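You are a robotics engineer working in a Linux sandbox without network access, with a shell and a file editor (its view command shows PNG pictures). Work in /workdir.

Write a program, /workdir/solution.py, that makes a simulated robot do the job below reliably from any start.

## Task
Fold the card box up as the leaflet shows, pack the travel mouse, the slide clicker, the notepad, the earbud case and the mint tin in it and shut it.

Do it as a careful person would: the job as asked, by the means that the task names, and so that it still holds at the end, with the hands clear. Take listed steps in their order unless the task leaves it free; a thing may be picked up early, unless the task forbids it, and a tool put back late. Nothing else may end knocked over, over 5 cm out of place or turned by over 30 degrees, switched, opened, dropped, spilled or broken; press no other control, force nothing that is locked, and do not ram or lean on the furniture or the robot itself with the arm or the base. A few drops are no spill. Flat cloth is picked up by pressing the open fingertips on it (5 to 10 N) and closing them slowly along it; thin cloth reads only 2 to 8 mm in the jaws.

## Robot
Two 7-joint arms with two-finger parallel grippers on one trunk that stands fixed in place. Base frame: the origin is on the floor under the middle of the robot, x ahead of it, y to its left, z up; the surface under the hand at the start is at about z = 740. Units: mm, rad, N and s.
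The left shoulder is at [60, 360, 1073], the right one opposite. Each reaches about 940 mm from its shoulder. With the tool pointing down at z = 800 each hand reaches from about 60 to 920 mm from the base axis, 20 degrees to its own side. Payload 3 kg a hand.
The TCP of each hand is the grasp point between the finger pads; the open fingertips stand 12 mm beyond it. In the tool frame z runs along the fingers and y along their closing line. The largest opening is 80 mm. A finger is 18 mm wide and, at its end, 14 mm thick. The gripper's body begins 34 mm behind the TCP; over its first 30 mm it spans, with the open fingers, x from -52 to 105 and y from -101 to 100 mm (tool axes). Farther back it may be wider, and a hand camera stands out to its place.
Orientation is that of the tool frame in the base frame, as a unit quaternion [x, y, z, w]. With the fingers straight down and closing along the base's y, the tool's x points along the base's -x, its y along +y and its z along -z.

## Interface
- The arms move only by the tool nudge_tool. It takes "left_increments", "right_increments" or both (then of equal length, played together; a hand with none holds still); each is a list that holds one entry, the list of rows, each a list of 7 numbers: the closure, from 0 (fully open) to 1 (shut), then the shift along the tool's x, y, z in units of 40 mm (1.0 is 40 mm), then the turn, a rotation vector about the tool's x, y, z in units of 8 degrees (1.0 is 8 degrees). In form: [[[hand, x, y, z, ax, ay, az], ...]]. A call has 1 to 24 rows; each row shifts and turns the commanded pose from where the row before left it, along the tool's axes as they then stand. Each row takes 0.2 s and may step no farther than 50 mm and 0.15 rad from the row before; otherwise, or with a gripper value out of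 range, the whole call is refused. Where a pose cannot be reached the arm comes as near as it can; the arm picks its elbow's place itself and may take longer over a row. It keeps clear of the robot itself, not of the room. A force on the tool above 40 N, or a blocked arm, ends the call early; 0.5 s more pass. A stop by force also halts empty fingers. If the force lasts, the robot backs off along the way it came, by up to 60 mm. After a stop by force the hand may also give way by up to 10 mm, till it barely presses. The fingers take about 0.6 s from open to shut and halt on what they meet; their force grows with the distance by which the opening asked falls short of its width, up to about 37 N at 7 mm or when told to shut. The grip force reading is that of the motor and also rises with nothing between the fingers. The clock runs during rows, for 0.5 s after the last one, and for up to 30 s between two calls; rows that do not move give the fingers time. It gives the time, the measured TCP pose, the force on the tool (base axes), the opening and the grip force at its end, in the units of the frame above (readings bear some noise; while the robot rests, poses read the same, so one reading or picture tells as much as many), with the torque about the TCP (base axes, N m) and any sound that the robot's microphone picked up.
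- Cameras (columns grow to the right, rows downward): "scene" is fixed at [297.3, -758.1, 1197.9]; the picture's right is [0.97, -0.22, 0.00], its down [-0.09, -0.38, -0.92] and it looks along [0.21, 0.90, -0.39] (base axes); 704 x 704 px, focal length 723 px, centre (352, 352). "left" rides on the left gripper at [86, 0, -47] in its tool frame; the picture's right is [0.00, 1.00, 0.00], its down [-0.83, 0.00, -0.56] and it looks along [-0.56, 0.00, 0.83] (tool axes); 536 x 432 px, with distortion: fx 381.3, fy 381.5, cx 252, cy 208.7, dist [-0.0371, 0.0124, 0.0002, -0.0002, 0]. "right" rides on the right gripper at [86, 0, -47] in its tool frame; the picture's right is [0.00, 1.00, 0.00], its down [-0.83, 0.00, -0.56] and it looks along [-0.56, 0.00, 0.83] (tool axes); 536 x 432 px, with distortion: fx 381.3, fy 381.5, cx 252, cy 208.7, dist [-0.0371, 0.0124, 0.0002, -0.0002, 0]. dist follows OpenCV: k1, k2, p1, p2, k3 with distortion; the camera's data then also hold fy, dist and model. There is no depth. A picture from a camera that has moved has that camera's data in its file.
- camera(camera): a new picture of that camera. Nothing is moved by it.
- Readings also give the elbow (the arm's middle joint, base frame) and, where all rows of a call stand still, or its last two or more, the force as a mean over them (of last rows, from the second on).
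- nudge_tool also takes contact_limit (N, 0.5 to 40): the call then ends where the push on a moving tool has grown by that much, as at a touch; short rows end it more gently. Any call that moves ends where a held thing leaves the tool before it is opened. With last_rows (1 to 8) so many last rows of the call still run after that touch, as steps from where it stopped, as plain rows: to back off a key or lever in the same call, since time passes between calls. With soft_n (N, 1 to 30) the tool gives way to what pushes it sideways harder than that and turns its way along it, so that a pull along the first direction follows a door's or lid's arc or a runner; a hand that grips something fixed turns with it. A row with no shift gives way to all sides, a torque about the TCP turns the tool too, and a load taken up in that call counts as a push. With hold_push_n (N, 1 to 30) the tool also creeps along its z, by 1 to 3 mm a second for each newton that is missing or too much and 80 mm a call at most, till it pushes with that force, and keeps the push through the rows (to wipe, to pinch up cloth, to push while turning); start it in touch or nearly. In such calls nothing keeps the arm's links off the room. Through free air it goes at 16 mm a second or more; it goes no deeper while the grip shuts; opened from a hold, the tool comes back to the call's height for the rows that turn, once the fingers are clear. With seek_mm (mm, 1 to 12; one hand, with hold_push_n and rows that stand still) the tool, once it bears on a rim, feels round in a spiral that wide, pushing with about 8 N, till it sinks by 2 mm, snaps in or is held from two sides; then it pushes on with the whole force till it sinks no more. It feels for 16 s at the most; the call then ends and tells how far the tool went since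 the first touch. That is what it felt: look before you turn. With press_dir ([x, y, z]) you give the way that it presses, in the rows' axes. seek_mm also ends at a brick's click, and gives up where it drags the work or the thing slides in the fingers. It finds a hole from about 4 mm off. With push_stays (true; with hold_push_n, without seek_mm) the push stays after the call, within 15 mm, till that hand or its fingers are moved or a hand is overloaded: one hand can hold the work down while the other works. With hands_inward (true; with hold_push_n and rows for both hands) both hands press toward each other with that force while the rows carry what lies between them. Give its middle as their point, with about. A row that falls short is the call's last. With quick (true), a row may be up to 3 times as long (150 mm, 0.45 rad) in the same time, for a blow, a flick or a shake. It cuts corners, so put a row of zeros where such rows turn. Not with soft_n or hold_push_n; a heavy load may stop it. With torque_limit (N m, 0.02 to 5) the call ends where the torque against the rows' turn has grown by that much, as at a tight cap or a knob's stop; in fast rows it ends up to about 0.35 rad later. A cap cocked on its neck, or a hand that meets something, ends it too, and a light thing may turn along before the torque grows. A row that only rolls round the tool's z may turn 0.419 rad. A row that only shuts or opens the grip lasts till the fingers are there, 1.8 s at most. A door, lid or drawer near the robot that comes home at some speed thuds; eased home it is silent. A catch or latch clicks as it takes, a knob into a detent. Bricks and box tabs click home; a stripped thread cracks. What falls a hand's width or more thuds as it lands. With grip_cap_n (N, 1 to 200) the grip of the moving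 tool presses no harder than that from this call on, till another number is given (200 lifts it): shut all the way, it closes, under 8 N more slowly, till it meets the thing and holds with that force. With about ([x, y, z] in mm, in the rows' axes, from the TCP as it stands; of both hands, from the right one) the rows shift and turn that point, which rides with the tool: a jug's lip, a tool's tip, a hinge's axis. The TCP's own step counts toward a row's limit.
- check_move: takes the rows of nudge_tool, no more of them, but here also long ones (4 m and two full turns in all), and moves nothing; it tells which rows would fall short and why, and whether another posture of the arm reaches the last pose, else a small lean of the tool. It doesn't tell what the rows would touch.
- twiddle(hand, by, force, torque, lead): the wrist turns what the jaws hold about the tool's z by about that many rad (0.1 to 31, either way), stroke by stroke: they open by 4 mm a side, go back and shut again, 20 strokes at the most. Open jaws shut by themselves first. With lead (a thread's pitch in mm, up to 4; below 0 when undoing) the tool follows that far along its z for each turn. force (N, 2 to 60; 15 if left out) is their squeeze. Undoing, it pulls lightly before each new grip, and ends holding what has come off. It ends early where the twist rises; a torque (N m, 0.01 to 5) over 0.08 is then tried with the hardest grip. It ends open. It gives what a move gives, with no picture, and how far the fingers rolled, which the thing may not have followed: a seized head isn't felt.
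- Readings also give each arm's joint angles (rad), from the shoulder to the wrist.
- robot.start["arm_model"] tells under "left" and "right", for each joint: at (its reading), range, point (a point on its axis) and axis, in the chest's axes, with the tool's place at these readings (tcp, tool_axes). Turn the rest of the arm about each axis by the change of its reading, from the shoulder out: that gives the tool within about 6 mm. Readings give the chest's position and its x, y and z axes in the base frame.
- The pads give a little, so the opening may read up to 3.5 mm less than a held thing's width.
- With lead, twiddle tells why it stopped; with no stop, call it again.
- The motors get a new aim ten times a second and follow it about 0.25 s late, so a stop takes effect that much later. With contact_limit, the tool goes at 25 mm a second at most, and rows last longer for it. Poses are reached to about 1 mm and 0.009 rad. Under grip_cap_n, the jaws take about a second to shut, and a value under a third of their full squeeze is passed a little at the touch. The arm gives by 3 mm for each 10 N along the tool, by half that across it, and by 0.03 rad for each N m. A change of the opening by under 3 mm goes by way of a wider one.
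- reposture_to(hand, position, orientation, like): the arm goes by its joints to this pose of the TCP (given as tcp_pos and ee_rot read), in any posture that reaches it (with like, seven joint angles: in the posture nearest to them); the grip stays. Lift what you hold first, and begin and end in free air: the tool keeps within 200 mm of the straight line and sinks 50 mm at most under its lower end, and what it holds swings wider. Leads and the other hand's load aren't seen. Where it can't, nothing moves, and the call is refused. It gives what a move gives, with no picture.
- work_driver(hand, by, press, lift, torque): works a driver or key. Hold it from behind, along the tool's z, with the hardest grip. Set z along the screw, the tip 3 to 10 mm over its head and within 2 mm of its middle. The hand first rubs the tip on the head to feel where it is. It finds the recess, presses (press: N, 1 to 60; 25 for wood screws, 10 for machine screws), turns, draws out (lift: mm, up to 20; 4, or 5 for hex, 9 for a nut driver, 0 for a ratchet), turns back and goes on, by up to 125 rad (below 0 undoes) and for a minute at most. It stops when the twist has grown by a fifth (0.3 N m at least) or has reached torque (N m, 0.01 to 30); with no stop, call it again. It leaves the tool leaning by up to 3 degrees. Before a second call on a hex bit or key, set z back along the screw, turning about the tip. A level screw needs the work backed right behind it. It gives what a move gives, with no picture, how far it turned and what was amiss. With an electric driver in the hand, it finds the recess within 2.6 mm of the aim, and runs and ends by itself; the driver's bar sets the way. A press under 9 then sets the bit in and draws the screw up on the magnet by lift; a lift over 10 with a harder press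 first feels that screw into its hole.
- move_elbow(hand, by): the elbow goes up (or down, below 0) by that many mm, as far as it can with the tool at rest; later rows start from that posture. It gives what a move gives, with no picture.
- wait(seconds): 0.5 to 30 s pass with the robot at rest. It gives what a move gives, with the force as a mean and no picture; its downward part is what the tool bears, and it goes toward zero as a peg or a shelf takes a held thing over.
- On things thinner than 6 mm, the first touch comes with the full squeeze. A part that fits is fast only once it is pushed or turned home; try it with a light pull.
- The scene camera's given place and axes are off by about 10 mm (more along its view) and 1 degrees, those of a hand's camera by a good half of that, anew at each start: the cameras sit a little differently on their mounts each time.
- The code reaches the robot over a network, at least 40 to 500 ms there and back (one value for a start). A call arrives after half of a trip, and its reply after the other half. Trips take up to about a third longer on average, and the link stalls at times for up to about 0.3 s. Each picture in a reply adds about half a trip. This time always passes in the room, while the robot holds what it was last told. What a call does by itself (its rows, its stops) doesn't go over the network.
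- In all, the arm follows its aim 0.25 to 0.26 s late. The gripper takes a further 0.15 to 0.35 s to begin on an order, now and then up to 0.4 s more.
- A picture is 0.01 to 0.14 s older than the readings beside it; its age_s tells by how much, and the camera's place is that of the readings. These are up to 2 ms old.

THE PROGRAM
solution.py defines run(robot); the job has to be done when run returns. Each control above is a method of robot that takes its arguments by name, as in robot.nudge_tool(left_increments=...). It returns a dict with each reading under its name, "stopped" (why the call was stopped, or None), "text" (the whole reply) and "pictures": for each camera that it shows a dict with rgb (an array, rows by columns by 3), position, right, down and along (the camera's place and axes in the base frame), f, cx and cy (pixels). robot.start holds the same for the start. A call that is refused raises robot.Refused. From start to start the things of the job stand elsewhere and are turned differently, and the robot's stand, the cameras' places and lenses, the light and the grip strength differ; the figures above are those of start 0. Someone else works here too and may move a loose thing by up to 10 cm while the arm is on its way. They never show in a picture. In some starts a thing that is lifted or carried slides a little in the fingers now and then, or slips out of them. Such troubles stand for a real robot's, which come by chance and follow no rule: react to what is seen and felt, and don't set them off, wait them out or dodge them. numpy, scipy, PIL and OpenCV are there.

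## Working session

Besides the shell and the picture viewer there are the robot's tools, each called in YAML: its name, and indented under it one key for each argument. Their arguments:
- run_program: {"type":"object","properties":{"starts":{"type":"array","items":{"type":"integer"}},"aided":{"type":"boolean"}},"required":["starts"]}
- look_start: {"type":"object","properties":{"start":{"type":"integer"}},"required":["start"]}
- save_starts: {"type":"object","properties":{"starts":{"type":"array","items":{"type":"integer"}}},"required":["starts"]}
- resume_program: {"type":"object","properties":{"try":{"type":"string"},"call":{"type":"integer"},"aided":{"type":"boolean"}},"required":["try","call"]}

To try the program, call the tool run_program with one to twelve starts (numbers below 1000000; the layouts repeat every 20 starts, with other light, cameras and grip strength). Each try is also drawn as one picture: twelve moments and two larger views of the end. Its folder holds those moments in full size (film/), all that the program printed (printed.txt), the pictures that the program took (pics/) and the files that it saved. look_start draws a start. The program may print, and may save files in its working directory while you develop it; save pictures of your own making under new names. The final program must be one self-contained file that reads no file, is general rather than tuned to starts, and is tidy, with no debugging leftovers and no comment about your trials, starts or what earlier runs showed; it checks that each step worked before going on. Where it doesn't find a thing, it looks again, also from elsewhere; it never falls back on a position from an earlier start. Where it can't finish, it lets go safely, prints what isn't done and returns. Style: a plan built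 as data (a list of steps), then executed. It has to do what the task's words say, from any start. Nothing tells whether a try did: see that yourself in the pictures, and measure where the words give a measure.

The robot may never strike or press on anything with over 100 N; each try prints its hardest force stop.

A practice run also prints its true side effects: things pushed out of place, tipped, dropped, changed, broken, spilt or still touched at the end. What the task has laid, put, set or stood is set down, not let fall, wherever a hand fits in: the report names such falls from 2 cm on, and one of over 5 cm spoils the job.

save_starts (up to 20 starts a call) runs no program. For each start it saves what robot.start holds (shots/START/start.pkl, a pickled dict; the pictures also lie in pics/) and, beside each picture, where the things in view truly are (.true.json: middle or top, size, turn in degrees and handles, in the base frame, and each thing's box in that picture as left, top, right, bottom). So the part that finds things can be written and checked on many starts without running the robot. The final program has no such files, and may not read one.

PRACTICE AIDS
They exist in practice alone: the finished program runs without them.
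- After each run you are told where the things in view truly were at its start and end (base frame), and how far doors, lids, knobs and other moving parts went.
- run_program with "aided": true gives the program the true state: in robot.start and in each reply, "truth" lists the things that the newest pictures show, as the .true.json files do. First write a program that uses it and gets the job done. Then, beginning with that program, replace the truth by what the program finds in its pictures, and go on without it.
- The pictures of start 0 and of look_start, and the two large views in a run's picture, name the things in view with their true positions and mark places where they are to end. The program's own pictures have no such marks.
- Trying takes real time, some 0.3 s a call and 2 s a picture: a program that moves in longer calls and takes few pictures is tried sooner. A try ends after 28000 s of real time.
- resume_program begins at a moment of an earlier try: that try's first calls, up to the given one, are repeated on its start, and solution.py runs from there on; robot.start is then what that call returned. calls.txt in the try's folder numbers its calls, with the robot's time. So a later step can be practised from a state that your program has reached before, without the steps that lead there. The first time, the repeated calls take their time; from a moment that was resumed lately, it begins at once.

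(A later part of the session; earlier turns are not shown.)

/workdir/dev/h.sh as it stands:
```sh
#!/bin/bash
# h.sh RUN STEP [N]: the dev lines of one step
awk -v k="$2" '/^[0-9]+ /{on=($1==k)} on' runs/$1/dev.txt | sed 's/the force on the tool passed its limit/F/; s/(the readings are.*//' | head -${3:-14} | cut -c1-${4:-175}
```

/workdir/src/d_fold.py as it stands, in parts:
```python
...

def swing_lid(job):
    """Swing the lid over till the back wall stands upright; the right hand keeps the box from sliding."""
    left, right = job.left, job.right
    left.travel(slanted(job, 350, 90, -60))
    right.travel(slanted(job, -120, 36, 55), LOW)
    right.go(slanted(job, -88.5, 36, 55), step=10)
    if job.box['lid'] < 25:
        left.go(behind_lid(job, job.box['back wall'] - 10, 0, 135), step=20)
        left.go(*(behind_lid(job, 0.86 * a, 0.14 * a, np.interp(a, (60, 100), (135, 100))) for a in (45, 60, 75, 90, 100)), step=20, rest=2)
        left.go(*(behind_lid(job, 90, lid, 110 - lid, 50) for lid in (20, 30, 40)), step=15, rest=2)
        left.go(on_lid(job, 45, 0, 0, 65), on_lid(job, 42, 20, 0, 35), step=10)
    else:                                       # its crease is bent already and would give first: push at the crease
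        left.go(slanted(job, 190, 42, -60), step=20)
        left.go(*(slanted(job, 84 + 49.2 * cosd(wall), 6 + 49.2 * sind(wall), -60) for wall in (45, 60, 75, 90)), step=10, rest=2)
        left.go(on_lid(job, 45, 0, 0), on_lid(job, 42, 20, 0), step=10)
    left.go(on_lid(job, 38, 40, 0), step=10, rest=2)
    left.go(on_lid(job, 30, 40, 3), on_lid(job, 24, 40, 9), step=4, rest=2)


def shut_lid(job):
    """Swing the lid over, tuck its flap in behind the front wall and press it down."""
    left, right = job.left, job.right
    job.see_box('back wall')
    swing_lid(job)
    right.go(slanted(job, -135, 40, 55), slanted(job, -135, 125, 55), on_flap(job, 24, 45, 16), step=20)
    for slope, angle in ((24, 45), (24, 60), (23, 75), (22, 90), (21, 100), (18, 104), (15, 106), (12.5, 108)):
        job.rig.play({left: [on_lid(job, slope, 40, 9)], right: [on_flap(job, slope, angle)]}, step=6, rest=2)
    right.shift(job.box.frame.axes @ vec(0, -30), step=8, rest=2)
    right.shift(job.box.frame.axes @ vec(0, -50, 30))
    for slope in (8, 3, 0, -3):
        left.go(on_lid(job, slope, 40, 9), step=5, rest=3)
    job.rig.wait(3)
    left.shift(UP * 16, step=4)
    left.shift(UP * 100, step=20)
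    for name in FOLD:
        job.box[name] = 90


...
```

```bash
cd /workdir; ls runs | tail -8; dev/h.sh 074_start15 22 36 190 | sed 's/shut_lid/sl/; s/swing_lid/sw/'; dev/h.sh 074_start15 23 10
```

```text
074_start0
074_start15
074_start17
074_start18
074_start3
074_start4
074_start7
074_start8
22 shut the lid call 504 t=1051 box [400  70   0]
  see#47  0.98 0.66 0.98 0.63 0.34 0.78 0.77 moved [1 0 0] bw=35 (38) | 
    . 510 sw:1317 box 0,1,1,0,0  L(1,362,96 F-0,1,1 g80)
    . 511 sw:1318 box 0,1,1,0,0  L(0,361,96 F-1,-0,1 g80) R(-0,-129,43 F0,-1,0 g80)
    . 512 sw:1319 box 0,1,1,0,0  L(1,361,96 F-0,1,-0 g80) R(0,-99,43 F-0,-1,-1 g80)
    . 513 sw:1321 box 0,1,1,0,0  L(-1,263,77 F0,-1,0 g80) R(-0,-98,43 F-1,0,0 g80)
    . 514 sw:1322 box 0,1,1,0,0 l8 L(1,84,147 F-0,1,-0 g80) R(-0,-98,43 F0,0,-1 g80)
    . 515 sw:1323 box -1,1,1,0,0 bw90 l41 L(-1,46,112 F-0,1,3 g80) R(-0,-98,43 F-1,-2,1 g80)
    . 516 sw:1324 box 0,1,1,0,0 l48 L(-0,52,95 F1,0,3 g80) R(-0,-98,43 F-0,-0,-1 g80)
    . 517 sw:1329 box 0,1,1,0,0 l52 nbe90 fbe90 L(1,63,82 F0,1,5 g80) R(-0,-98,43 F0,-0,0 g80)
    . 518 sw:1330 box 0,1,1,0,0 l68 L(1,57,74 F2,1,28 g79) R(-1,-98,43 F1,1,0 g80)
    . 519 sl:1338 box 0,1,1,0,0  L(1,57,74 F2,1,28 g79) R(-1,-99,131 F-0,-0,-0 g80)
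    . 520 sl:1340 box 0,1,1,0,0  L(1,56,74 F1,1,28 g79) R(-1,-94,117 F-0,-0,0 g80)
    . 521 sl:1340 box 0,1,1,0,0  L(0,56,74 F1,0,27 g79) R(-0,-90,109 F0,-0,-0 g80)
    . 522 sl:1340 box -1,1,1,0,0 l70 lf63 L(1,56,74 F-0,2,29 g79) R(-0,-85,100 F-1,-2,0 g80)
    . 523 sl:1340 box -1,1,1,0,0 bw88 l73 lf69 L(0,57,73 F1,3,30 g79) R(-0,-83,96 F0,-3,0 g80)
    . 524 sl:1340 box -1,1,1,0,0 lf73 L(0,57,73 F2,5,29 g80) R(-1,-82,92 F1,-4,0 g80)
    . 525 sl:1340 box -1,1,1,0,0 l78 lf70 L(0,56,72 F3,7,29 g80) R(-0,-83,84 F-2,-6,1 g80)
    . 526 sl:1340 box -1,1,1,0,0 bw86 l82 lf67 L(0,56,70 F3,7,26 g80) R(-1,-84,76 F-0,-5,1 g80)
    . 527 sl:1340 box -1,1,1,0,0 wt80 iw100 lf64 L(0,54,69 F1,7,27 g80) R(-1,-86,71 F-1,-9,6 g80)
    . 528 sl:1341 box -1,1,1,0,0 bw90 lf49 L(0,52,69 F0,0,28 g80) R(-1,-113,69 F-1,1,1 g80)
    . 529 sl:1342 box -1,1,1,0,0 l80 L(0,52,69 F1,0,28 g80) R(1,-163,99 F-0,0,0 g80)
    . 530 sl:1344 box -1,1,1,0,0 l85 lf45 L(0,50,66 F-1,1,27 g80) R(1,-163,99 F1,0,0 g80)
    . 531 sl:1344 box -1,0,1,0,0 l87 lf20 L(1,49,65 F-5,5,27 g80) R(1,-163,99 F1,0,-0 g80)
    . 532 sl:1344 box 0,-1,1,0,0 lf12 L(1,47,65 F-5,5,27 g80) R(1,-163,99 F-0,-0,0 g80)
    . 533 sl:1344 box 0,-1,1,0,0  L(2,46,65 F-6,6,32 g79) R(1,-163,99 F0,1,-0 g80)
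    . 535 sl:1346 box 0,-1,1,0,0 lf24 L(0,47,69 F2,0,2 g80) R(1,-163,99 F-0,-0,0 g80)
    . 536 sl:1347 box 0,-1,1,0,0 l58 lf27 L(1,47,169 F0,1,-0 g80) R(1,-163,99 F-1,-1,-1 g80)
  see#48 FAILED 0.20 0.21 0.16 0.64 0.66 0.66 0.20 0.34 0.22 0.20 0.59 0.64 0.40 0.34 moved [0 0 0] l=90 (54) | bw52 l54 lf29 nbe88 fbe86
  see#49  0.65 0.72 0.85 0.88 0.60 0.68 0.65 moved [ 2 -3  0] l=55 (54) | 
HITCH 543 []
    . 543  box -1,2,1,0,0 
shut the lid: the lid stands at only 55 degrees
  see#50 FAILED 0.67 0.21 0.18 0.65 0.66 0.64 0.22 0.68 0.23 0.18 0.66 0.67 0.40 0.34 moved [0 0 0] l=55 (54) | 
  see#51  0.91 0.68 0.86 0.89 0.30 0.68 0.67 moved [0 0 0] l=55 (54) | 
22 shut the lid call 550 t=1145 box [402  67   0]
23 press the lid and the front home call 585 t=1218 box [404  66  -1]
  see#55 FAILED 0.12 0.20 0.08 0.66 0.67 0.66 0.22 0.30 0.21 0.22 0.59 0.52 0.37 0.33 moved [0 0 0] l=150 (54) | wt88 iw92 nbe87
  see#56  0.73 0.85 0.73 0.85 0.43 0.66 0.62 moved [1 0 0] l=55 (54) | 
HITCH 605 []
    . 605  box -1,2,1,0,0 
press the lid and the front home: the lid stands at only 55 degrees
  see#57 FAILED 0.67 0.20 0.06 0.67 0.69 0.69 0.24 0.35 0.22 0.18 0.45 0.66 0.50 0.15 moved [0 0 0] l=55 (54) | 
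  see#58  0.88 0.71 0.89 0.86 0.32 0.67 0.63 moved [0 0 0] l=55 (54) | 
```

```bash
cd /workdir; for s in 0 3 4 8 17 18; do echo "== $s"; awk '/^2[23] /{on=1} on' runs/074_start$s/dev.txt | grep -v "^    \. .*\(shut_lid\|swing_lid\)" | sed 's/the force on the tool passed its limit/F/' | head -9 | cut -c1-160; done
```

```text
== 0
22 shut the lid call 535 t=1152 box [402 128  -1]
  see#53  0.97 0.97 0.97 0.64 0.69 0.77 0.77 moved [0 1 0] bw=36 (39) | 
  see#54 FAILED 0.22 0.22 0.19 0.65 0.64 0.63 0.22 0.32 0.24 0.24 0.66 0.44 0.48 0.32 moved [0 0 0] ERR [2.2 1.  0.8] l=90 (54) | bw52 l54 lf30 nbe88 fbe86
  see#55 FAILED 0.48 0.51 0.58 0.57 0.68 0.55 0.48 0.49 0.52 0.59 0.57 0.67 0.56 0.49 moved [0 0 0] ERR [2.2 1.  0.8] l=90 (54) | 
  see#56  0.46 0.75 0.48 0.93 0.54 0.47 0.46 moved [-1 -1 -1] l=53 (54) | 
HITCH 576 []
    . 576  box -1,0,1,-0,0 
shut the lid: the lid stands at only 53 degrees
  see#57 FAILED 0.66 0.22 0.16 0.66 0.65 0.66 0.22 0.64 0.22 0.09 0.66 0.66 0.57 0.24 moved [0 0 0] l=53 (54) | 
== 3
22 shut the lid call 523 t=1171 box [461  39   0]
  see#54  0.95 0.64 0.95 0.64 0.64 0.75 0.74 moved [-1  0  0] bw=34 (37) | 
  see#55 FAILED 0.19 0.21 0.02 0.64 0.66 0.64 0.19 0.30 0.23 0.20 0.54 0.65 0.44 0.30 moved [0 0 0] l=90 (54) | bw52 l54 lf28 nbe86 fbe86
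  see#56  0.86 0.71 0.71 0.90 0.86 0.65 0.86 moved [-1 -1  0] l=51 (54) | 
HITCH 561 []
    . 561  box -0,-0,1,0,0 
shut the lid: the lid stands at only 51 degrees
  see#57 FAILED 0.63 0.08 0.07 0.61 0.61 0.62 0.20 0.63 0.23 0.19 0.62 0.52 0.35 0.32 moved [0 0 0] l=51 (54) | 
  see#58  0.89 0.69 0.70 0.87 0.78 0.73 0.57 moved [0 0 0] l=52 (54) | 
== 4
22 shut the lid call 540 t=1133 box [513  56   0]
  see#55  0.88 0.60 0.88 0.63 0.33 0.75 0.75 moved [-2 -1  0] ERR [-1.1  2.3  0.3] bw=40 (36) | 
  see#56 FAILED 0.21 0.08 0.17 0.65 0.65 0.66 0.21 0.24 0.23 0.23 0.28 0.50 0.44 0.24 moved [0 0 0] l=90 (54) | bw52 l54 lf28 nbe86 fbe86
  see#57 FAILED 0.60 0.69 0.71 0.79 0.74 0.73 0.60 0.60 0.69 0.71 0.79 0.74 0.73 0.60 moved [0 0 0] l=90 (54) | 
  see#58 FAILED 0.45 0.47 0.48 0.63 0.49 0.44 0.45 0.42 0.46 0.47 0.61 0.69 0.51 0.42 moved [0 0 0] l=90 (54) | 
HITCH 581 [('see_box', 806)]
    . 581  box 1,-1,1,-0,0 
shut the lid: the box is not where or as it should be
  see#59 FAILED 0.19 0.09 0.17 0.62 0.62 0.60 0.19 0.23 0.22 0.20 0.50 0.45 0.50 0.23 moved [0 0 0] l=90 (54) | 
== 8
22 shut the lid call 481 t=981 box [459  94   0]
  see#46  0.94 0.79 0.93 0.61 0.27 0.75 0.76 moved [0 1 0] bw=34 (39) | 
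  see#47  0.19 0.22 0.21 0.73 0.73 0.72 0.19 moved [-1 18  0] ERR [-0.3 18.8  0.6] l=21 (53) | bw52 l53 lf29 nbe86 fbe86
HITCH 516 []
    . 516  box 0,-19,1,-1,0 
shut the lid: the lid stands at only 21 degrees
  see#48 FAILED 0.68 0.23 0.20 0.68 0.69 0.67 0.59 0.68 0.23 0.20 0.68 0.69 0.67 0.59 moved [0 0 0] ERR [-0.3 18.8  0.6] l=21 (53) | 
  see#49  0.84 0.29 0.35 0.36 0.83 0.88 0.85 0.83 0.67 0.71 0.84 0.83 0.73 0.86 moved [  1 -17   0] ERR [0.5 2.2 0.1] l=49 (53) | 
22 shut the lid call 521 t=1063 box [459  97  -1]
== 17
22 shut the lid call 510 t=1049 box [410  95   0]
  see#49  0.94 0.95 0.94 0.62 0.32 0.74 0.74 moved [0 2 0] bw=33 (37) | 
  see#50 FAILED 0.18 0.22 0.13 0.57 0.59 0.50 0.18 0.34 0.22 0.20 0.40 0.47 0.52 0.34 moved [0 0 0] ERR [ 2.9  1.8 -0. ] l=90 (53) | bw52 l53 lf29 nbe86 fbe86
  see#51  0.69 0.67 0.67 0.87 0.83 0.65 0.69 moved [-2 -3  0] l=54 (53) | 
HITCH 548 []
    . 548  box -1,1,1,-0,0 
shut the lid: the lid stands at only 54 degrees
  see#52 FAILED 0.53 0.21 0.07 0.59 0.59 0.63 0.19 0.61 0.23 0.20 0.57 0.62 0.35 0.28 moved [0 0 0] l=54 (53) | 
  see#53  0.87 0.70 0.71 0.83 0.71 0.68 0.58 moved [0 0 0] l=54 (53) | 
== 18
22 shut the lid call 506 t=1081 box [510 -26  -1]
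  see#56  0.91 0.61 0.91 0.56 0.30 0.76 0.77 moved [0 0 0] bw=35 (38) | 
  see#57 FAILED 0.18 0.22 0.05 0.68 0.68 0.68 0.18 0.32 0.22 0.20 0.55 0.64 0.40 0.32 moved [0 0 0] ERR [ 3.3  2.4 -0.7] l=90 (53) | bw52 l53 lf31 nbe86 fbe86
  see#58 FAILED 0.65 0.62 0.73 0.85 0.58 0.74 0.65 0.21 0.22 0.23 0.22 0.15 0.10 0.21 moved [0 0 0] ERR [ 3.3  2.4 -0.7] l=90 (53) | 
  see#59 FAILED 0.40 0.48 0.49 0.65 0.79 0.45 0.40 0.44 0.48 0.49 0.64 0.70 0.57 0.44 moved [0 0 0] ERR [ 3.3  2.4 -0.7] l=90 (53) | 
HITCH 546 [('see_box', 806)]
    . 546  box -3,-2,1,1,0 
shut the lid: the box is not where or as it should be
  see#60 FAILED 0.17 0.23 0.08 0.65 0.63 0.63 0.17 0.29 0.23 0.23 0.40 0.45 0.45 0.29 moved [0 0 0] ERR [ 3.3  2.4 -0.7] l=90 (53) | 
```

```bash
cd /workdir; ls; wc -l src/*.py; cat src/a_base.py
```

```text
dev
pics
runs
shots
solution.py
src
start0
  279 src/a_base.py
  426 src/b_sight.py
  189 src/c_job.py
  471 src/d_fold.py
  233 src/e_pack.py
  100 src/f_plan.py
 1698 total
"""Fold the card box as its leaflet shows, pack five things in it and shut it.

Lengths are in mm and angles in degrees. The box frame has its origin on the table under the
middle of the box's floor, with Y toward the lid and X away from the robot.
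"""
import re
from collections import namedtuple
from contextlib import contextmanager, suppress
from itertools import product

import cv2
import numpy as np
from scipy.spatial.transform import Rotation

EX, EY, UP = np.eye(3)
TIP = 12.2                      # the fingertips stand this far beyond the TCP
FINGER = 8.5                    # half of a fingertip's width
CARD = 3.0
OPEN = 80.0
LOW = 830.0                     # a hand at this height clears the walls of the box
HIGH = 945.0                    # and at this one the rolls and the half-open lid
LENS = np.array([86.0, 0.0, -47.0])
DRAG_LEAN = 14.0                # fingertips that drag something lean so far, since flat ones judder
EDGE_TIP = 13.9                 # their lowest edge is then this far under the TCP

Pose = namedtuple('Pose', 'p R gap', defaults=(None,))


class Hitch(Exception):
    """A step has not gone as planned."""


class OutOfReach(Hitch):
    """An arm has fallen short of a pose."""


# ---------------------------------------------------------------- geometry

def sind(a):
    return np.sin(np.radians(a))


def cosd(a):
    return np.cos(np.radians(a))


def vec(x, y, z=0.0):
    return np.array([x, y, z], float)


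def unit(v):
    return np.asarray(v, float) / np.linalg.norm(v)


def wrap(angle, period=360.0):
    return (angle + period / 2) % period - period / 2


def rot(axis, angle):
    return Rotation.from_rotvec(unit(axis) * np.radians(angle)).as_matrix()


def rotvec(R):
    return Rotation.from_matrix(R).as_rotvec()


def from_rotvec(v):
    return Rotation.from_rotvec(v).as_matrix()


def tool(along, camera_side):
    """Tool axes with the fingers pointing `along` and the camera toward `camera_side`."""
    z = unit(along)
    x = unit(camera_side - z * (camera_side @ z))
    return np.column_stack([x, np.cross(z, x), z])


def downward(heading):
    """Fingers straight down; at heading 0 the camera is toward -x, at 90 toward -y."""
    return rot(UP, heading) @ tool(-UP, -EX)


def viewpoint(eye, heading, tilt):
    """The pose that puts the hand's camera at `eye`; at a tilt of 34 it looks straight down."""
    R = downward(heading) @ rot(EY, tilt)
    return Pose(eye - R @ LENS, R)


def hand_blocks(gap):
    """Blocks that enclose the fingers, the gripper, its camera and the wrist: low and high corners in the tool frame."""
    half = gap / 2
    return np.array([((-9, half, -10), (9, half + 18, TIP)), ((-9, -half - 18, -10), (9, -half, TIP)),
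                     ((-11, -half - 27, -34), (11, half + 27, -10)), ((-32, -102, -105), (32, 102, -34)),
                     ((-52, -30, -125), (108, 30, -34)), ((-46, -46, -260), (46, 46, -105))])


class Frame:
    """A place and three axes in the base frame."""

    def __init__(self, origin, axes):
        self.origin, self.axes = origin, axes

    def point(self, p):
        return self.origin + np.asarray(p, float) @ self.axes.T

    def local(self, p):
        return (p - self.origin) @ self.axes

    def pose(self, p, R, gap=None):
        return Pose(self.point(p), self.axes @ R, gap)

    def local_pose(self, pose):
        return Pose(self.local(pose.p), self.axes.T @ pose.R)

    def tipped(self, axis, pivot, angle):
        Q = rot(axis, angle)
        return Frame(self.point(pivot - Q @ pivot), self.axes @ Q)


# ---------------------------------------------------------------- arms

class Rig:
    """The robot and its newest readings."""

    def __init__(self, robot):
        self.robot, self.last, self.sounds = robot, robot.start, []
        self.left, self.right = Arm(self, 'left'), Arm(self, 'right')

    def call(self, control, **arguments):
        try:
            reply = getattr(self.robot, control)(**arguments)
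        except self.robot.Refused as refusal:
            raise Hitch(f'{control} was refused: {refusal}') from None
        self.last = {**self.last, **reply}
        self.sounds += re.findall(r'heard: (.*)', reply['text'])
        return reply

    def wait(self, seconds):
        self.call('wait', seconds=seconds)

    def play(self, ways, step=45.0, turn=8.0, rest=0, resumes=4, **options):
        """Take each arm through its poses, all in time; tell whether a touch ended the move."""
        tracks = {arm: [] for arm in ways}
        for poses in zip(*ways.values()):
            starts = [track[-1] if track else arm.aim for arm, track in tracks.items()]
            spins = [rotvec(a.R.T @ b.R) for a, b in zip(starts, poses)]
            count = int(np.ceil(max(max(1, np.linalg.norm(b.p - a.p) / step, np.degrees(np.linalg.norm(spin)) / turn)
                                    for a, b, spin in zip(starts, poses, spins))))
            for track, a, b, spin in zip(tracks.values(), starts, poses, spins):
                track += [Pose(a.p + (b.p - a.p) * u, a.R @ from_rotvec(spin * u), a.gap if b.gap is None else b.gap)
                          for u in np.arange(1, count + 1) / count]
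        for track in tracks.values():
            track += [track[-1]] * rest
        for first in range(0, len(track), 24):
            parts = {arm: track[first:first + 24] for arm, track in tracks.items()}
            reply = self.call('nudge_tool', **options,
                              **{arm.side + '_increments': [arm.rows(part)] for arm, part in parts.items()})
            for arm, part in parts.items():
                arm.aim = part[-1]
            stopped, short = reply['stopped'], re.search(r'out of reach.*?row (\d+)', reply['text'])
            if not stopped and not short:
                continue
            idle = {arm: arm.aim for arm in (self.left, self.right) if arm not in ways and stopped}
            for arm in (*ways, *idle):
                arm.sync()
            if stopped and 'left the tool' not in stopped and not any(f'{arm.side} hand' in stopped for arm in idle):
                if 'contact_limit' in options:
                    return True
                raise Hitch(stopped)
            row = first + int((re.search(r'row (\d+)', stopped) if stopped else short).group(1))
            if not resumes or row >= len(track) and not stopped:
                if max(np.linalg.norm(arm.pos - track[-1].p) for arm, track in tracks.items()) > 4:
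                    raise OutOfReach('a pose is out of reach')
                return False
            for arm, aim in idle.items():           # a stop takes the push off a hand that holds the work down
                if np.linalg.norm(aim.p - arm.pos) > 3:
                    self.play({arm: [aim]}, 2.5, resumes=0)
            remainder = {arm: track[min(row, len(track) - 1):] for arm, track in tracks.items()}
            return self.play(remainder, step, turn, 0, resumes - 1, **options)
        return False


class Arm:
    """One arm: its readings, the pose it was last given, and its moves."""

    def __init__(self, rig, side):
        self.rig, self.side = rig, side
        self.sign = 1 if side == 'left' else -1
        self.shoulder = vec(60, 360 * self.sign)
        self.aim = Pose(self.pos, self.ori, OPEN)

    def reading(self, name):
        return np.array(self.rig.last[f'{self.side}_{name}'], float)

    pos = property(lambda self: self.reading('tcp_pos'))
    ori = property(lambda self: Rotation.from_quat(self.reading('ee_rot')).as_matrix())
    gap = property(lambda self: float(self.reading('finger_gap')))
    force = property(lambda self: self.reading('ft_force'))

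    def sync(self):
        self.aim = Pose(self.pos, self.ori, self.aim.gap)

    def rows(self, track):
        rows, a = [], self.aim
        for b in track:
            row = [1 - b.gap / OPEN, *(a.R.T @ (b.p - a.p) / 40), *(np.degrees(rotvec(a.R.T @ b.R)) / 8)]
            rows.append([float(v) for v in row])
            a = b
        return rows

    def go(self, *way, **options):
        return self.rig.play({self: way}, **options)

    def shift(self, by, **options):
        return self.go(Pose(self.aim.p + by, self.aim.R), **options)

    def grip(self, gap, **options):
        self.go(self.aim._replace(gap=gap), **options)

    def middle_heading(self, place):
        """The heading at which the wrist is in the middle of its range; it turns about 160 either way."""
        reach = place - self.shoulder
        return np.degrees(np.arctan2(reach[1], reach[0])) - 45 * self.sign

    def twist(self, pose):
        """How far the wrist is turned from the middle of its range at this pose."""
        x, y, _ = pose.R.T @ (unit((pose.p - self.shoulder) * (1, 1, 0)) - UP)
        return wrap(np.degrees(np.arctan2(-y, -x)) + 45 * self.sign)

    def heading(self, pose):
        """The hand's heading, counted the way round that the wrist can turn."""
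        heading = np.degrees(np.arctan2(-pose.R[0, 1] - pose.R[1, 0], pose.R[1, 1] - pose.R[0, 0]))
        near = self.middle_heading(pose.p) + self.twist(pose)
        return near + wrap(heading - near)

    def route(self, goal, height):
        """Up to `height`, across, and down to the goal."""
        here = self.aim
        start = vec(*here.p[:2], max(here.p[2], height))
        end = vec(*goal.p[:2], max(goal.p[2], height))
        h0, h1 = self.heading(here), self.heading(goal)
        lean0, lean1 = rotvec(downward(h0).T @ here.R), rotvec(downward(h1).T @ goal.R)
        way = [Pose(start, here.R)] if start[2] - here.p[2] > 3 else []
        way += [Pose(start + (end - start) * u, downward(h0 + (h1 - h0) * u) @ from_rotvec(lean0 + (lean1 - lean0) * u), goal.gap)
                for u in np.linspace(0, 1, int(abs(h1 - h0) / 30) + 2)[1:]]
        return way + [goal] * bool(end[2] - goal.p[2] > 1)

    def travel(self, goal, height=HIGH):
        self.sync()
        if goal.p[2] > HIGH and abs(self.reading('joint angles')[4]) > 2.2:         # the wrist has flipped over
            with suppress(OutOfReach):
                self.shift(UP * max(LOW + 50 - self.pos[2], 0), resumes=0)
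            self.reposture(goal)
        self.go(*self.route(goal, height))
        self.sync()
        if goal.p[2] > HIGH and np.any(np.abs(self.reading('joint angles')[[2, 4]]) > (0.25, 1.5)):
            self.reposture(goal)

    def reposture(self, pose, swung=False):
        """Go to a pose with the elbow, which wanders as the hand turns, over the line from the shoulder to the hand.

        With the elbow `swung` inward instead, the hand can come nearer to the shoulder.
        """
        x, y, _ = pose.p - self.shoulder
        like = np.array([-self.sign * np.arctan2(y, x), 0.2, 0, 2.1, 0, 0.9, np.radians(self.sign * self.twist(pose) - 45)])
        like += swung * np.array([-1.3, -0.7, 1.4, 0.3, 0.5, 0.2, -0.4])
        with suppress(Hitch):
            self.rig.call('reposture_to', hand=self.side, position=pose.p.tolist(),
                          orientation=Rotation.from_matrix(pose.R).as_quat().tolist(), like=like.tolist())
        self.sync()

    def press(self, force, depth):
        """Push down with about that force, going no more than `depth` lower."""
        floor = self.aim.p[2] - depth
        while self.force[2] < force - 2 and self.aim.p[2] > floor:
            self.shift(-UP * np.clip((force - self.force[2]) / 4.5, 1, 5), step=2, rest=3)

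    def picture(self):
        return self.rig.call('camera', camera=self.side)['pictures'][self.side]
```

```bash
cd /workdir; cat src/b_sight.py
```

```text
# ---------------------------------------------------------------- pictures

def ramp(value, low, high):
    return np.clip((value - low) / (high - low), 0, 1)


def resample(loop, spacing):
    """Points along a closed polygon, about `spacing` apart, with the unit vectors of their sides."""
    sides = np.roll(loop, -1, 0) - loop
    lengths = np.linalg.norm(sides, axis=1)
    ends = np.cumsum(lengths)
    along = np.arange(spacing / 2, ends[-1], spacing)
    side = np.searchsorted(ends, along)
    direction = sides[side] / lengths[side, None]
    return loop[side] + direction * (along - ends[side] + lengths[side])[:, None], direction


class Lens:
    """What is learnt about a hand's camera: how it sits on its mount, and how it shows grey."""

    def __init__(self):
        self.mount = np.zeros(6)        # turn (degrees) and shift, in the camera's axes
        self.grey = None

    def learn_grey(self, rgb):
        pixels = cv2.blur(rgb, (5, 5))[::4, ::4].reshape(-1, 3)
        pixels = pixels[(pixels[:, 1] > np.median(pixels[:, 1])) & (pixels.max(1) < 245)]
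        tints = np.log(pixels / pixels[:, 1:2])
        tint = vec(0.02, 0, -0.12)
        for radius in (0.2, 0.15, 0.12, 0.1, 0.08):
            near = np.linalg.norm(tints - tint, axis=1) < radius
            tint = np.median(tints[near], 0) if near.any() else tint
        self.grey = np.exp(tint).astype(np.float32)


class View:
    """A hand camera's picture, white-balanced, with the means to project into it."""

    def __init__(self, picture, lens, hand, other_hand):
        self.camera, self.lens = picture, lens
        rgb = picture['rgb'].astype(np.float32) + 2
        if lens.grey is None:
            lens.learn_grey(rgb)
        self.sharp = cv2.GaussianBlur(rgb, (0, 0), 0.7) / lens.grey
        self.soft = np.log(cv2.GaussianBlur(rgb, (0, 0), 1.2) / lens.grey)
        self.maps = {}
        self.free = np.ones(rgb.shape[:2], np.float32)
        for side in (-1, 1):
            finger = [(x, side * (hand.gap / 2 + y), z) for x in (-11, 11)
                      for y, z in ((-2, 14), (17, 14), (-2, -30), (45, -30))]
            self.hide(Frame(hand.p, hand.R).point(finger))
        for low, high in hand_blocks(other_hand.gap):
            self.hide(Frame(other_hand.p, other_hand.R).point(list(product(*zip(low - 4, high + 4)))))

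    def hide(self, corners):
        """Leave out the part of the picture that a body with these corners covers."""
        if self.frame().local(corners)[:, 2].min() > 5:
            cv2.fillConvexPoly(self.free, cv2.convexHull(self.project(corners).astype(np.int32)), 0)

    def frame(self, mount=None):
        mount = self.lens.mount if mount is None else mount
        axes = np.column_stack([self.camera[k] for k in ('right', 'down', 'along')])
        return Frame(self.camera['position'] + axes @ mount[3:], axes @ from_rotvec(np.radians(mount[:3])))

    def project(self, points, mount=None):
        c = self.camera
        p = self.frame(mount).local(points)
        depth = np.maximum(p[..., 2], 5)
        x, y = p[..., 0] / depth, p[..., 1] / depth
        k1, k2, p1, p2, k3 = c.get('dist', np.zeros(5))
        r2 = np.minimum(x * x + y * y, 1.5)
        radial = 1 + r2 * (k1 + r2 * (k2 + r2 * k3))
        x, y = (x * radial + 2 * p1 * x * y + p2 * (r2 + 2 * x * x),
                y * radial + 2 * p2 * x * y + p1 * (r2 + 2 * y * y))
        return np.stack([c['cx'] + c['f'] * x, c['cy'] + c.get('fy', c['f']) * y], -1)

    def onto(self, points, height):
        """Where the rays through these points meet the level plane at `height`."""
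        eye = self.frame().origin
        return eye + (points - eye) * ((height - eye[2]) / np.minimum(points[..., 2:] - eye[2], -1))

    @staticmethod
    def sample(image, uv):
        uv = np.asarray(uv, np.float32)
        values = cv2.remap(image, uv.reshape(-1, uv.shape[-2], 2), None, cv2.INTER_LINEAR)
        return values.reshape(uv.shape[:-1])

    def hue(self, name):
        """Two images for a colour: one with its sharp edges, one that steps by about 1 onto it."""
        if name not in self.maps:
            r, g, b = cv2.split(self.sharp)
            red, light, blue = cv2.split(self.soft)
            red, blue = red - light, blue - light
            self.maps[name] = {
                'card': lambda: (r - b, ramp(red, 0.05, 0.11) * ramp(-blue, 0.08, 0.18) * ramp(blue - 2 * -red, -0.55, -0.4)),
                'blue': lambda: (b - r, ramp(blue - red, 0.15, 0.45)),
                'yellow': lambda: (g - b, ramp(-blue - 2 * red, 0.25, 0.55)),
                'green': lambda: (g - r, ramp(-red, 0.08, 0.25) * ramp(-blue, -0.25, -0.15)),
                'black': lambda: (-g, -light / 0.7 - ramp(np.hypot(red, blue), 0.25, 0.5)),
                'white': lambda: (b, (light + blue) / 0.3),
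            }[name]()
        return self.maps[name]

    def plan(self, image, corner, cells, cell, height):
        """The image laid out on a level plane (rows along x), and which of its cells are seen."""
        x, y = np.meshgrid(*(corner[k] + cell * np.arange(cells[k]) for k in (0, 1)), indexing='ij')
        uv = self.project(np.dstack([x, y, np.full(x.shape, height)]))
        return self.sample(image, uv), self.sample(self.free, uv) > 0.99


# ---------------------------------------------------------------- shapes

SPACING = 3.0                   # between the points of an outline
Fit = namedtuple('Fit', 'share length doubt')       # of the visible outline matched; errors of the state


class Shape:
    """A body of known form and colour. Its state is x, y, yaw, the height it rests at, and any fold angles."""

    tolerance = 2.5             # pixels

    def __init__(self, colour, state):
        self.colour, self.state = colour, np.array(state, float)

    @property
    def frame(self):
        return self.parts(self.state)[0]

    def parts(self, state):
        return [Frame(vec(state[0], state[1], state[3]), rot(UP, state[2]))]

    def faces(self, eye):
        """The polygons that make up the shape as seen from `eye`, one for each part, in that part's axes."""
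        raise NotImplementedError

    def rim(self, view):
        """Points on the visible outline: their parts, places on them, pixels and outward normals."""
        frames, rows = self.parts(self.state), []
        body = np.zeros(view.free.shape, np.float32)
        for part, face in enumerate(self.faces(view.frame().origin)):
            local, direction = resample(face, SPACING)
            uv = view.project(frames[part].point(local))
            tangent = view.project(frames[part].point(local + 0.5 * direction)) - uv
            normal = tangent[:, ::-1] * (1, -1) / (np.linalg.norm(tangent, axis=1)[:, None] + 1e-9)
            normal *= np.sign(cv2.contourArea(uv.astype(np.float32), oriented=True))
            cv2.fillPoly(body, [np.round(uv * 8).astype(np.int32)], 1, shift=3)
            rows.append((np.full(len(uv), part), local, uv, normal, np.linalg.norm(tangent, axis=1)))
        part, local, uv, normal, length = (np.concatenate(column) for column in zip(*rows))
        across = uv[:, None] + normal[:, None] * np.array([-4.0, 3, 6, 9])[:, None]
        keep = (view.sample(body, across)[:, 1:].max(1) < 0.1) & (view.sample(view.free, across).min(1) > 0.99) & (length > 0.1)
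        return part[keep], local[keep], uv[keep], normal[keep]

    def match(self, view, reach):
        """Pair the outline with the nearest edges of the shape's colour, up to `reach` pixels off."""
        part, local, uv, normal = self.rim(view)
        if not len(uv):
            return part, local, uv, normal, np.zeros(0, bool)
        offsets = np.arange(-reach - 4.0, reach + 5)
        across = uv[:, None] + normal[:, None] * offsets[:, None]
        sharp, like = (view.sample(image, across) for image in view.hue(self.colour))
        free = view.sample(view.free, across) > 0.99
        slope = sharp[:, 2:-4] - sharp[:, 4:-2]
        true_edge = (like[:, :-8] + like[:, 1:-7] - like[:, 7:-1] - like[:, 8:] > 0.9) & free[:, :-8] & free[:, 8:]
        true_edge &= (slope[:, 1:-1] >= slope[:, :-2]) & (slope[:, 1:-1] > slope[:, 2:])
        merit = slope[:, 1:-1] * true_edge * np.exp(-0.5 * (offsets[4:-4] / reach) ** 2)
        best, each = merit.argmax(1), np.arange(len(uv))
        before, peak, after = (slope[each, best + k] for k in range(3))
        fraction = np.clip(0.5 * (before - after) / np.minimum(before - 2 * peak + after, -1e-6), -1, 1)
        edge = uv + normal * (offsets[4:-4][best] + fraction)[:, None]
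        return part, local, edge, normal, merit.max(1) > 0

    def place(self, state, part, local):
        frames = self.parts(state)
        axes, origins = np.array([f.axes for f in frames]), np.array([f.origin for f in frames])
        return np.einsum('nij,nj->ni', axes[part], local) + origins[part]

    def fit(self, views, spread, reaches=(16, 10, 6, 4, 3), calibrate=False):
        """Move the state, within its `spread`, till the outline lies on the edges in the views.

        With `calibrate` the cameras' mounts are fitted too.
        """
        lenses = list({id(view.lens): view.lens for view in views}.values()) if calibrate else []
        size = len(self.state)
        prior = np.concatenate([self.state] + [np.zeros(6) for _ in lenses])
        spread = np.concatenate([spread] + [(0.7, 0.7, 0.7, 6, 6, 6) for _ in lenses])
        values = np.concatenate([self.state] + [lens.mount for lens in lenses])
        free = np.flatnonzero(spread)

        def misfit(values):
            mounts = {id(lens): values[size + 6 * k:size + 6 * k + 6] for k, lens in enumerate(lenses)}
            return np.concatenate([
                ((view.project(self.place(values[:size], part[ok], local[ok]), mounts.get(id(view.lens))) - edge[ok]) * normal[ok]).sum(1)
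                for view, (part, local, edge, normal, ok) in zip(views, matches)])

        for reach in reaches:
            matches = [self.match(view, reach) for view in views]
            error = misfit(values)
            slopes = np.column_stack([(misfit(values + 0.05 * np.eye(len(values))[k]) - error) / 0.05 for k in free])
            change = np.zeros(len(free))
            for scale in (1.0, 0.5, 0.3, 0.25):
                weight = 0.25 / (1 + ((error + slopes @ change) / max(1.0, scale * reach)) ** 2) ** 2
                normal_matrix = (slopes.T * weight) @ slopes + np.diag(spread[free] ** -2.0)
                change = np.linalg.solve(normal_matrix, (prior - values)[free] / spread[free] ** 2 - (slopes.T * weight) @ error)
            values[free] += change
            self.state = values[:size].copy()
            for k, lens in enumerate(lenses):
                lens.mount = values[size + 6 * k:size + 6 * k + 6].copy()
        doubt = np.zeros(len(values))
        doubt[free] = np.sqrt(np.diag(np.linalg.inv(normal_matrix)))
        matched = (np.abs(misfit(values)) < self.tolerance).sum()
        return Fit(matched / max(sum(len(match[0]) for match in matches), 1), matched * SPACING, doubt[:size])

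    def search(self, view, radius, turns, cell, count=1):
        """The states near the present one that best cover patches of the shape's colour, each with its merit."""
        present, height, found = self.state.copy(), self.state[3], []
        half = int(self.size / cell) + 8
        wide = int(radius / cell)
        like, seen = view.plan(view.hue(self.colour)[1], present[:2] - (wide + half) * cell, [2 * (wide + half) + 1] * 2, cell, height)
        if self.colour in ('black', 'white'):
            like = like - np.median(like[seen]) if seen.any() else like
        else:
            like = cv2.morphologyEx(like, cv2.MORPH_CLOSE, np.ones((15, 15))) if self.colour == 'green' else like
        like = ((np.clip(like, 0, 1) * 2 - 1) * seen).astype(np.float32)
        for turn in turns:
            self.state[2] = present[2] + turn
            body = np.zeros((2 * half + 1,) * 2, np.float32)
            for frame, face in zip(self.parts(self.state), self.faces(view.frame().origin)):
                cells = (view.onto(frame.point(face), height)[:, :2] - present[:2]) / cell + half
                cv2.fillPoly(body, [np.round(cells[:, ::-1] * 8).astype(np.int32)], 1, shift=3)
            ring = cv2.dilate(body, np.ones((9, 9))) - body
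            found.append(cv2.matchTemplate(like, body / body.sum() - ring / ring.sum(), cv2.TM_CCORR))
        self.state = present
        found, states = np.array(found), []
        for _ in range(count):
            k, i, j = np.unravel_index(found.argmax(), found.shape)
            move = np.r_[(i - wide) * cell, (j - wide) * cell, turns[k], np.zeros(len(present) - 3)]
            states.append((found[k, i, j], present + move))
            found[:, max(i - 8, 0):i + 9, max(j - 8, 0):j + 9] = -np.inf
        return states


class Solid(Shape):
    """A block whose corners are rounded with three radii."""

    def __init__(self, colour, extent, radii, table):
        super().__init__(colour, [0, 0, 0, table])
        self.extent, self.radii = extent, radii = np.array(extent, float), np.array(radii, float)
        rays = np.array([(cosd(a) * cosd(e), sind(a) * cosd(e), sind(e))
                         for a in np.arange(7.5, 360, 15) for e in (-80, -50, -25, -5, 5, 25, 50, 80)])
        self.points = np.sign(rays) * (extent / 2 - radii) + rays * radii + UP * extent[2] / 2
        self.size = 1.5 * np.linalg.norm(self.points, axis=1).max()
        self.turns = np.zeros(1) if np.all(2 * radii[:2] == extent[0]) else np.arange(0.0, 180, 12)

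    def faces(self, eye):
        eye = self.frame.local(eye)
        flat = (self.points - eye)[:, :2] / np.maximum(eye[2] - self.points[:, 2:], 1)
        return [self.points[cv2.convexHull(flat.astype(np.float32), returnPoints=False)[:, 0]]]

    def settle(self, view, reaches=(14, 10, 7, 5, 4)):
        """Fit the thing to a view; returns the share of its whole outline that was matched."""
        fit = self.fit([view], np.array([20, 20, 20 * self.turns.any(), 0]), reaches)
        face = self.faces(view.frame().origin)[0]
        return fit.length / np.linalg.norm(face - np.roll(face, 1, 0), axis=1).sum()

    def spot(self, views, centres, radius, allowed=lambda place: True):
        """Look for the thing round the centres and move it to where it fits best; returns how well."""
        best, best_state = 0.0, self.state
        for view in views:
            found = []
            for centre in centres:
                self.state = np.array([*centre[:2], 0, best_state[3]])
                found += self.search(view, radius, self.turns, 3.0, 3 + radius // 50)
            found = [(merit, state) for merit, state in found if allowed(state[:2])]
            for _, self.state in sorted(found, key=lambda pair: -pair[0])[:6]:
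                share = self.settle(view)
                if share > best:
                    best, best_state = share, self.state
        self.state = best_state
        return best


# ---------------------------------------------------------------- the blank

Panel = namedtuple('Panel', 'parent crease out length outline')


def mirrored(half):
    return half + [(-x, y) for x, y in half[::-1]]


def blank_panels():
    """The blank as it lies flat: each panel's parent, a point of its crease, its direction, length and outline."""
    panels = {
        'floor': Panel(None, None, None, None, mirrored([(96.5, -81.5), (96.5, 81.3)])),
        'front wall': Panel('floor', vec(0, -81.5), -EY, 49.9, mirrored([(98, -131.4), (98, -81.5)])),
        'wall top': Panel('front wall', vec(0, -131.4), -EY, 6.0, mirrored([(93.7, -137.4), (94, -131.4)])),
        'inner wall': Panel('wall top', vec(0, -137.4), -EY, 48.1, mirrored(
            [(35.4, -184.3), (37.4, -187.3), (68.4, -187.3), (71, -184.3), (90.8, -184.3), (93.6, -137.4)])),
        'back wall': Panel('floor', vec(0, 81.3), EY, 49.2, mirrored([(96, 81.3), (96, 130.5)])),
        'lid': Panel('back wall', vec(0, 130.5), EY, 152.5, mirrored([(92.7, 130.5), (92.7, 284)])),
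        'lid flap': Panel('lid', vec(0, 283), EY, 40.0, mirrored([(87.2, 283.7), (75.3, 324.6)])),
    }
    for name, s in (('near', -1), ('far', 1)):
        for part, parent, crease, out, length, outline in (
                ('side', 'floor', (96.5, 0), s * EX, 48.5, [(96.5, -79.8), (145.2, -79.8), (145.2, 79.8), (96.5, 79.8)]),
                ('front ear', name + ' side', (96.5, -79.8), -EY, 58.0,
                 [(99.5, -79.8), (99.5, -138.1), (133.3, -138.1), (143.3, -118.1), (143.3, -79.8)]),
                ('back ear', name + ' side', (96.5, 79.8), EY, 55.0,
                 [(99.5, 79.8), (99.5, 134.7), (133.3, 134.7), (143.3, 115), (143.3, 79.8)]),
                ('wing', 'lid', (92.5, 215), s * EX, 40.5,
                 [(92.5, 136.7), (100.3, 138.5), (108.6, 144.2), (116.2, 152.6), (124.9, 166.2), (132.7, 182.4),
                  (132.8, 261.1), (92.5, 277)])):
            panels[f'{name} {part}'] = Panel(parent, vec(s * crease[0], crease[1]), out, length,
                                             [(s * x, y) for x, y in outline])
    return panels


PANELS = blank_panels()
FOLD = {name: k + 3 for k, name in enumerate(PANELS) if k}


class Box(Shape):
    """The card box at any stage of folding."""

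    size = 360.0

    def __init__(self, x, y, table):
        super().__init__('card', [x, y, 0, table] + [0] * len(FOLD))

    def __getitem__(self, panel):
        return self.state[FOLD[panel]]

    def __setitem__(self, panel, angle):
        self.state[FOLD[panel]] = angle

    def parts(self, state):
        frames = {'floor': super().parts(state)[0]}
        for name, k in FOLD.items():
            panel = PANELS[name]
            axis = vec(panel.out[1], -panel.out[0])
            frames[name] = frames[panel.parent].tipped(axis, panel.crease + UP * CARD / 2, state[k])
        return list(frames.values())

    def faces(self, eye):
        """A lying panel is outlined by its near face; a standing one, whose cut edge shows, by its far face."""
        return [np.array([(x, y, CARD * ((frame.local(eye)[2] > CARD / 2) == (abs(frame.axes[2, 2]) > 0.75)))
                          for x, y in panel.outline])
                for frame, panel in zip(self.parts(self.state), PANELS.values())]

    def ear_angle(self, view, name):
        """The angle at which an ear's top edge lies on a speckled line, as the cut flutes show."""
        green = view.sharp[..., 1]
        speckle = cv2.GaussianBlur(np.abs(np.log(green / cv2.medianBlur(green, 5))), (0, 0), 1.0)
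        top = np.c_[np.linspace(*PANELS[name].outline[-2:], 32)[:24], np.full(24, CARD / 2)]
        state, merits = self.state.copy(), {}
        for angle in range(-20, 130, 2):
            state[FOLD[name]] = angle
            frame = self.parts(state)[list(PANELS).index(name)]
            merits[angle] = np.median(view.sample(speckle, view.project(frame.point(top))))
        return max(merits, key=merits.get)


# ---------------------------------------------------------------- the table

LEAFLET = vec(193, 420, 265)     # its depth, width and height as it leans
MAP_CORNER, MAP_CELLS, MAP_CELL = np.array([120.0, -600.0]), (470, 680), 2.0


def along_lines(steps, slope):
    """Shear a map so that its lines x = x0 + slope * y become rows."""
    shifts = np.round(slope * (MAP_CORNER[1] / MAP_CELL + np.arange(steps.shape[1]))).astype(int)
    return np.take_along_axis(steps, np.clip(np.arange(len(steps))[:, None] + shifts, 0, len(steps) - 1), 0)


def table_maps(view, table):
    """Maps of the table's plane: brightness against the table's own, likeness to card, and what is seen."""
    light, seen = view.plan(view.soft[..., 2], MAP_CORNER, MAP_CELLS, MAP_CELL, table)
    red, _ = view.plan(view.soft[..., 0], MAP_CORNER, MAP_CELLS, MAP_CELL, table)
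    card, _ = view.plan(view.hue('card')[1], MAP_CORNER, MAP_CELLS, MAP_CELL, table)
    grey = seen & (np.abs(red - light) < 0.1) & (light > np.log(45))
    level = np.median(light[grey]) if grey.any() else 0.0
    return light - level, card, cv2.erode(seen.astype(np.uint8), np.ones((13, 1))) > 0


def ahead(image, cells):
    """The map as it is some cells farther from the robot, averaged over four cells."""
    return np.roll(cv2.blur(image, (1, 4)), -cells, 0)


def find_table_edge(views, table):
    """A point and the direction (degrees from y) of the edge where the dark floor gives way to the table."""
    steps = 0
    for view in views:
        light, _, seen = table_maps(view, table)
        top = ramp(light, -0.65, -0.3)
        steps = np.maximum(steps, np.maximum(ahead(top, 3) - ahead(top, -1) - ahead(top, -12), 0) * seen)
    merit, x, slope = max((rows.max(), rows.argmax(), slope) for slope in np.arange(-0.1, 0.101, 0.005)
                          for rows in [along_lines(steps, slope).sum(1)])
    if merit * MAP_CELL < 150:
        raise Hitch("the table's edge was not found")
    return Frame(vec(MAP_CORNER[0] + (x + 0.5) * MAP_CELL, 0, table), rot(UP, -np.degrees(np.arctan(slope))))


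def find_leaflet(views, table, beyond):
    """The middle and the axes of the foot of the leaflet: a bright edge with a shadow before it."""
    total, count = 0, 0
    for view in views:
        light, card, seen = table_maps(view, table)
        step = np.clip(ahead(light, 4) - ahead(light, -2), 0, 0.4) * ramp(ahead(light, 4), -0.15, 0.05)
        seen &= ahead(card, -3) < 0.3
        total, count = total + (step - 0.12) * seen, count + seen
    steps = (total / np.maximum(count, 1)).astype(np.float32)
    steps[:int((beyond - MAP_CORNER[0]) / MAP_CELL)] = 0
    found = []
    for slope in np.arange(-0.3, 0.301, 0.01):
        cells = int(LEAFLET[1] / MAP_CELL / np.hypot(1, slope))
        sums = cv2.boxFilter(along_lines(steps, slope), -1, (cells, 1), normalize=False, borderType=cv2.BORDER_CONSTANT)
        i, j = np.unravel_index(sums.argmax(), sums.shape)
        x, y = MAP_CORNER + MAP_CELL * np.array([i, j])
        found.append((sums.max() * MAP_CELL, x + slope * y, y, slope))
    merit, x, y, slope = max(found)
    if merit < 15:
        raise Hitch('the leaflet was not found')
    return Frame(vec(x, y, table), rot(UP, -np.degrees(np.arctan(slope))))
```

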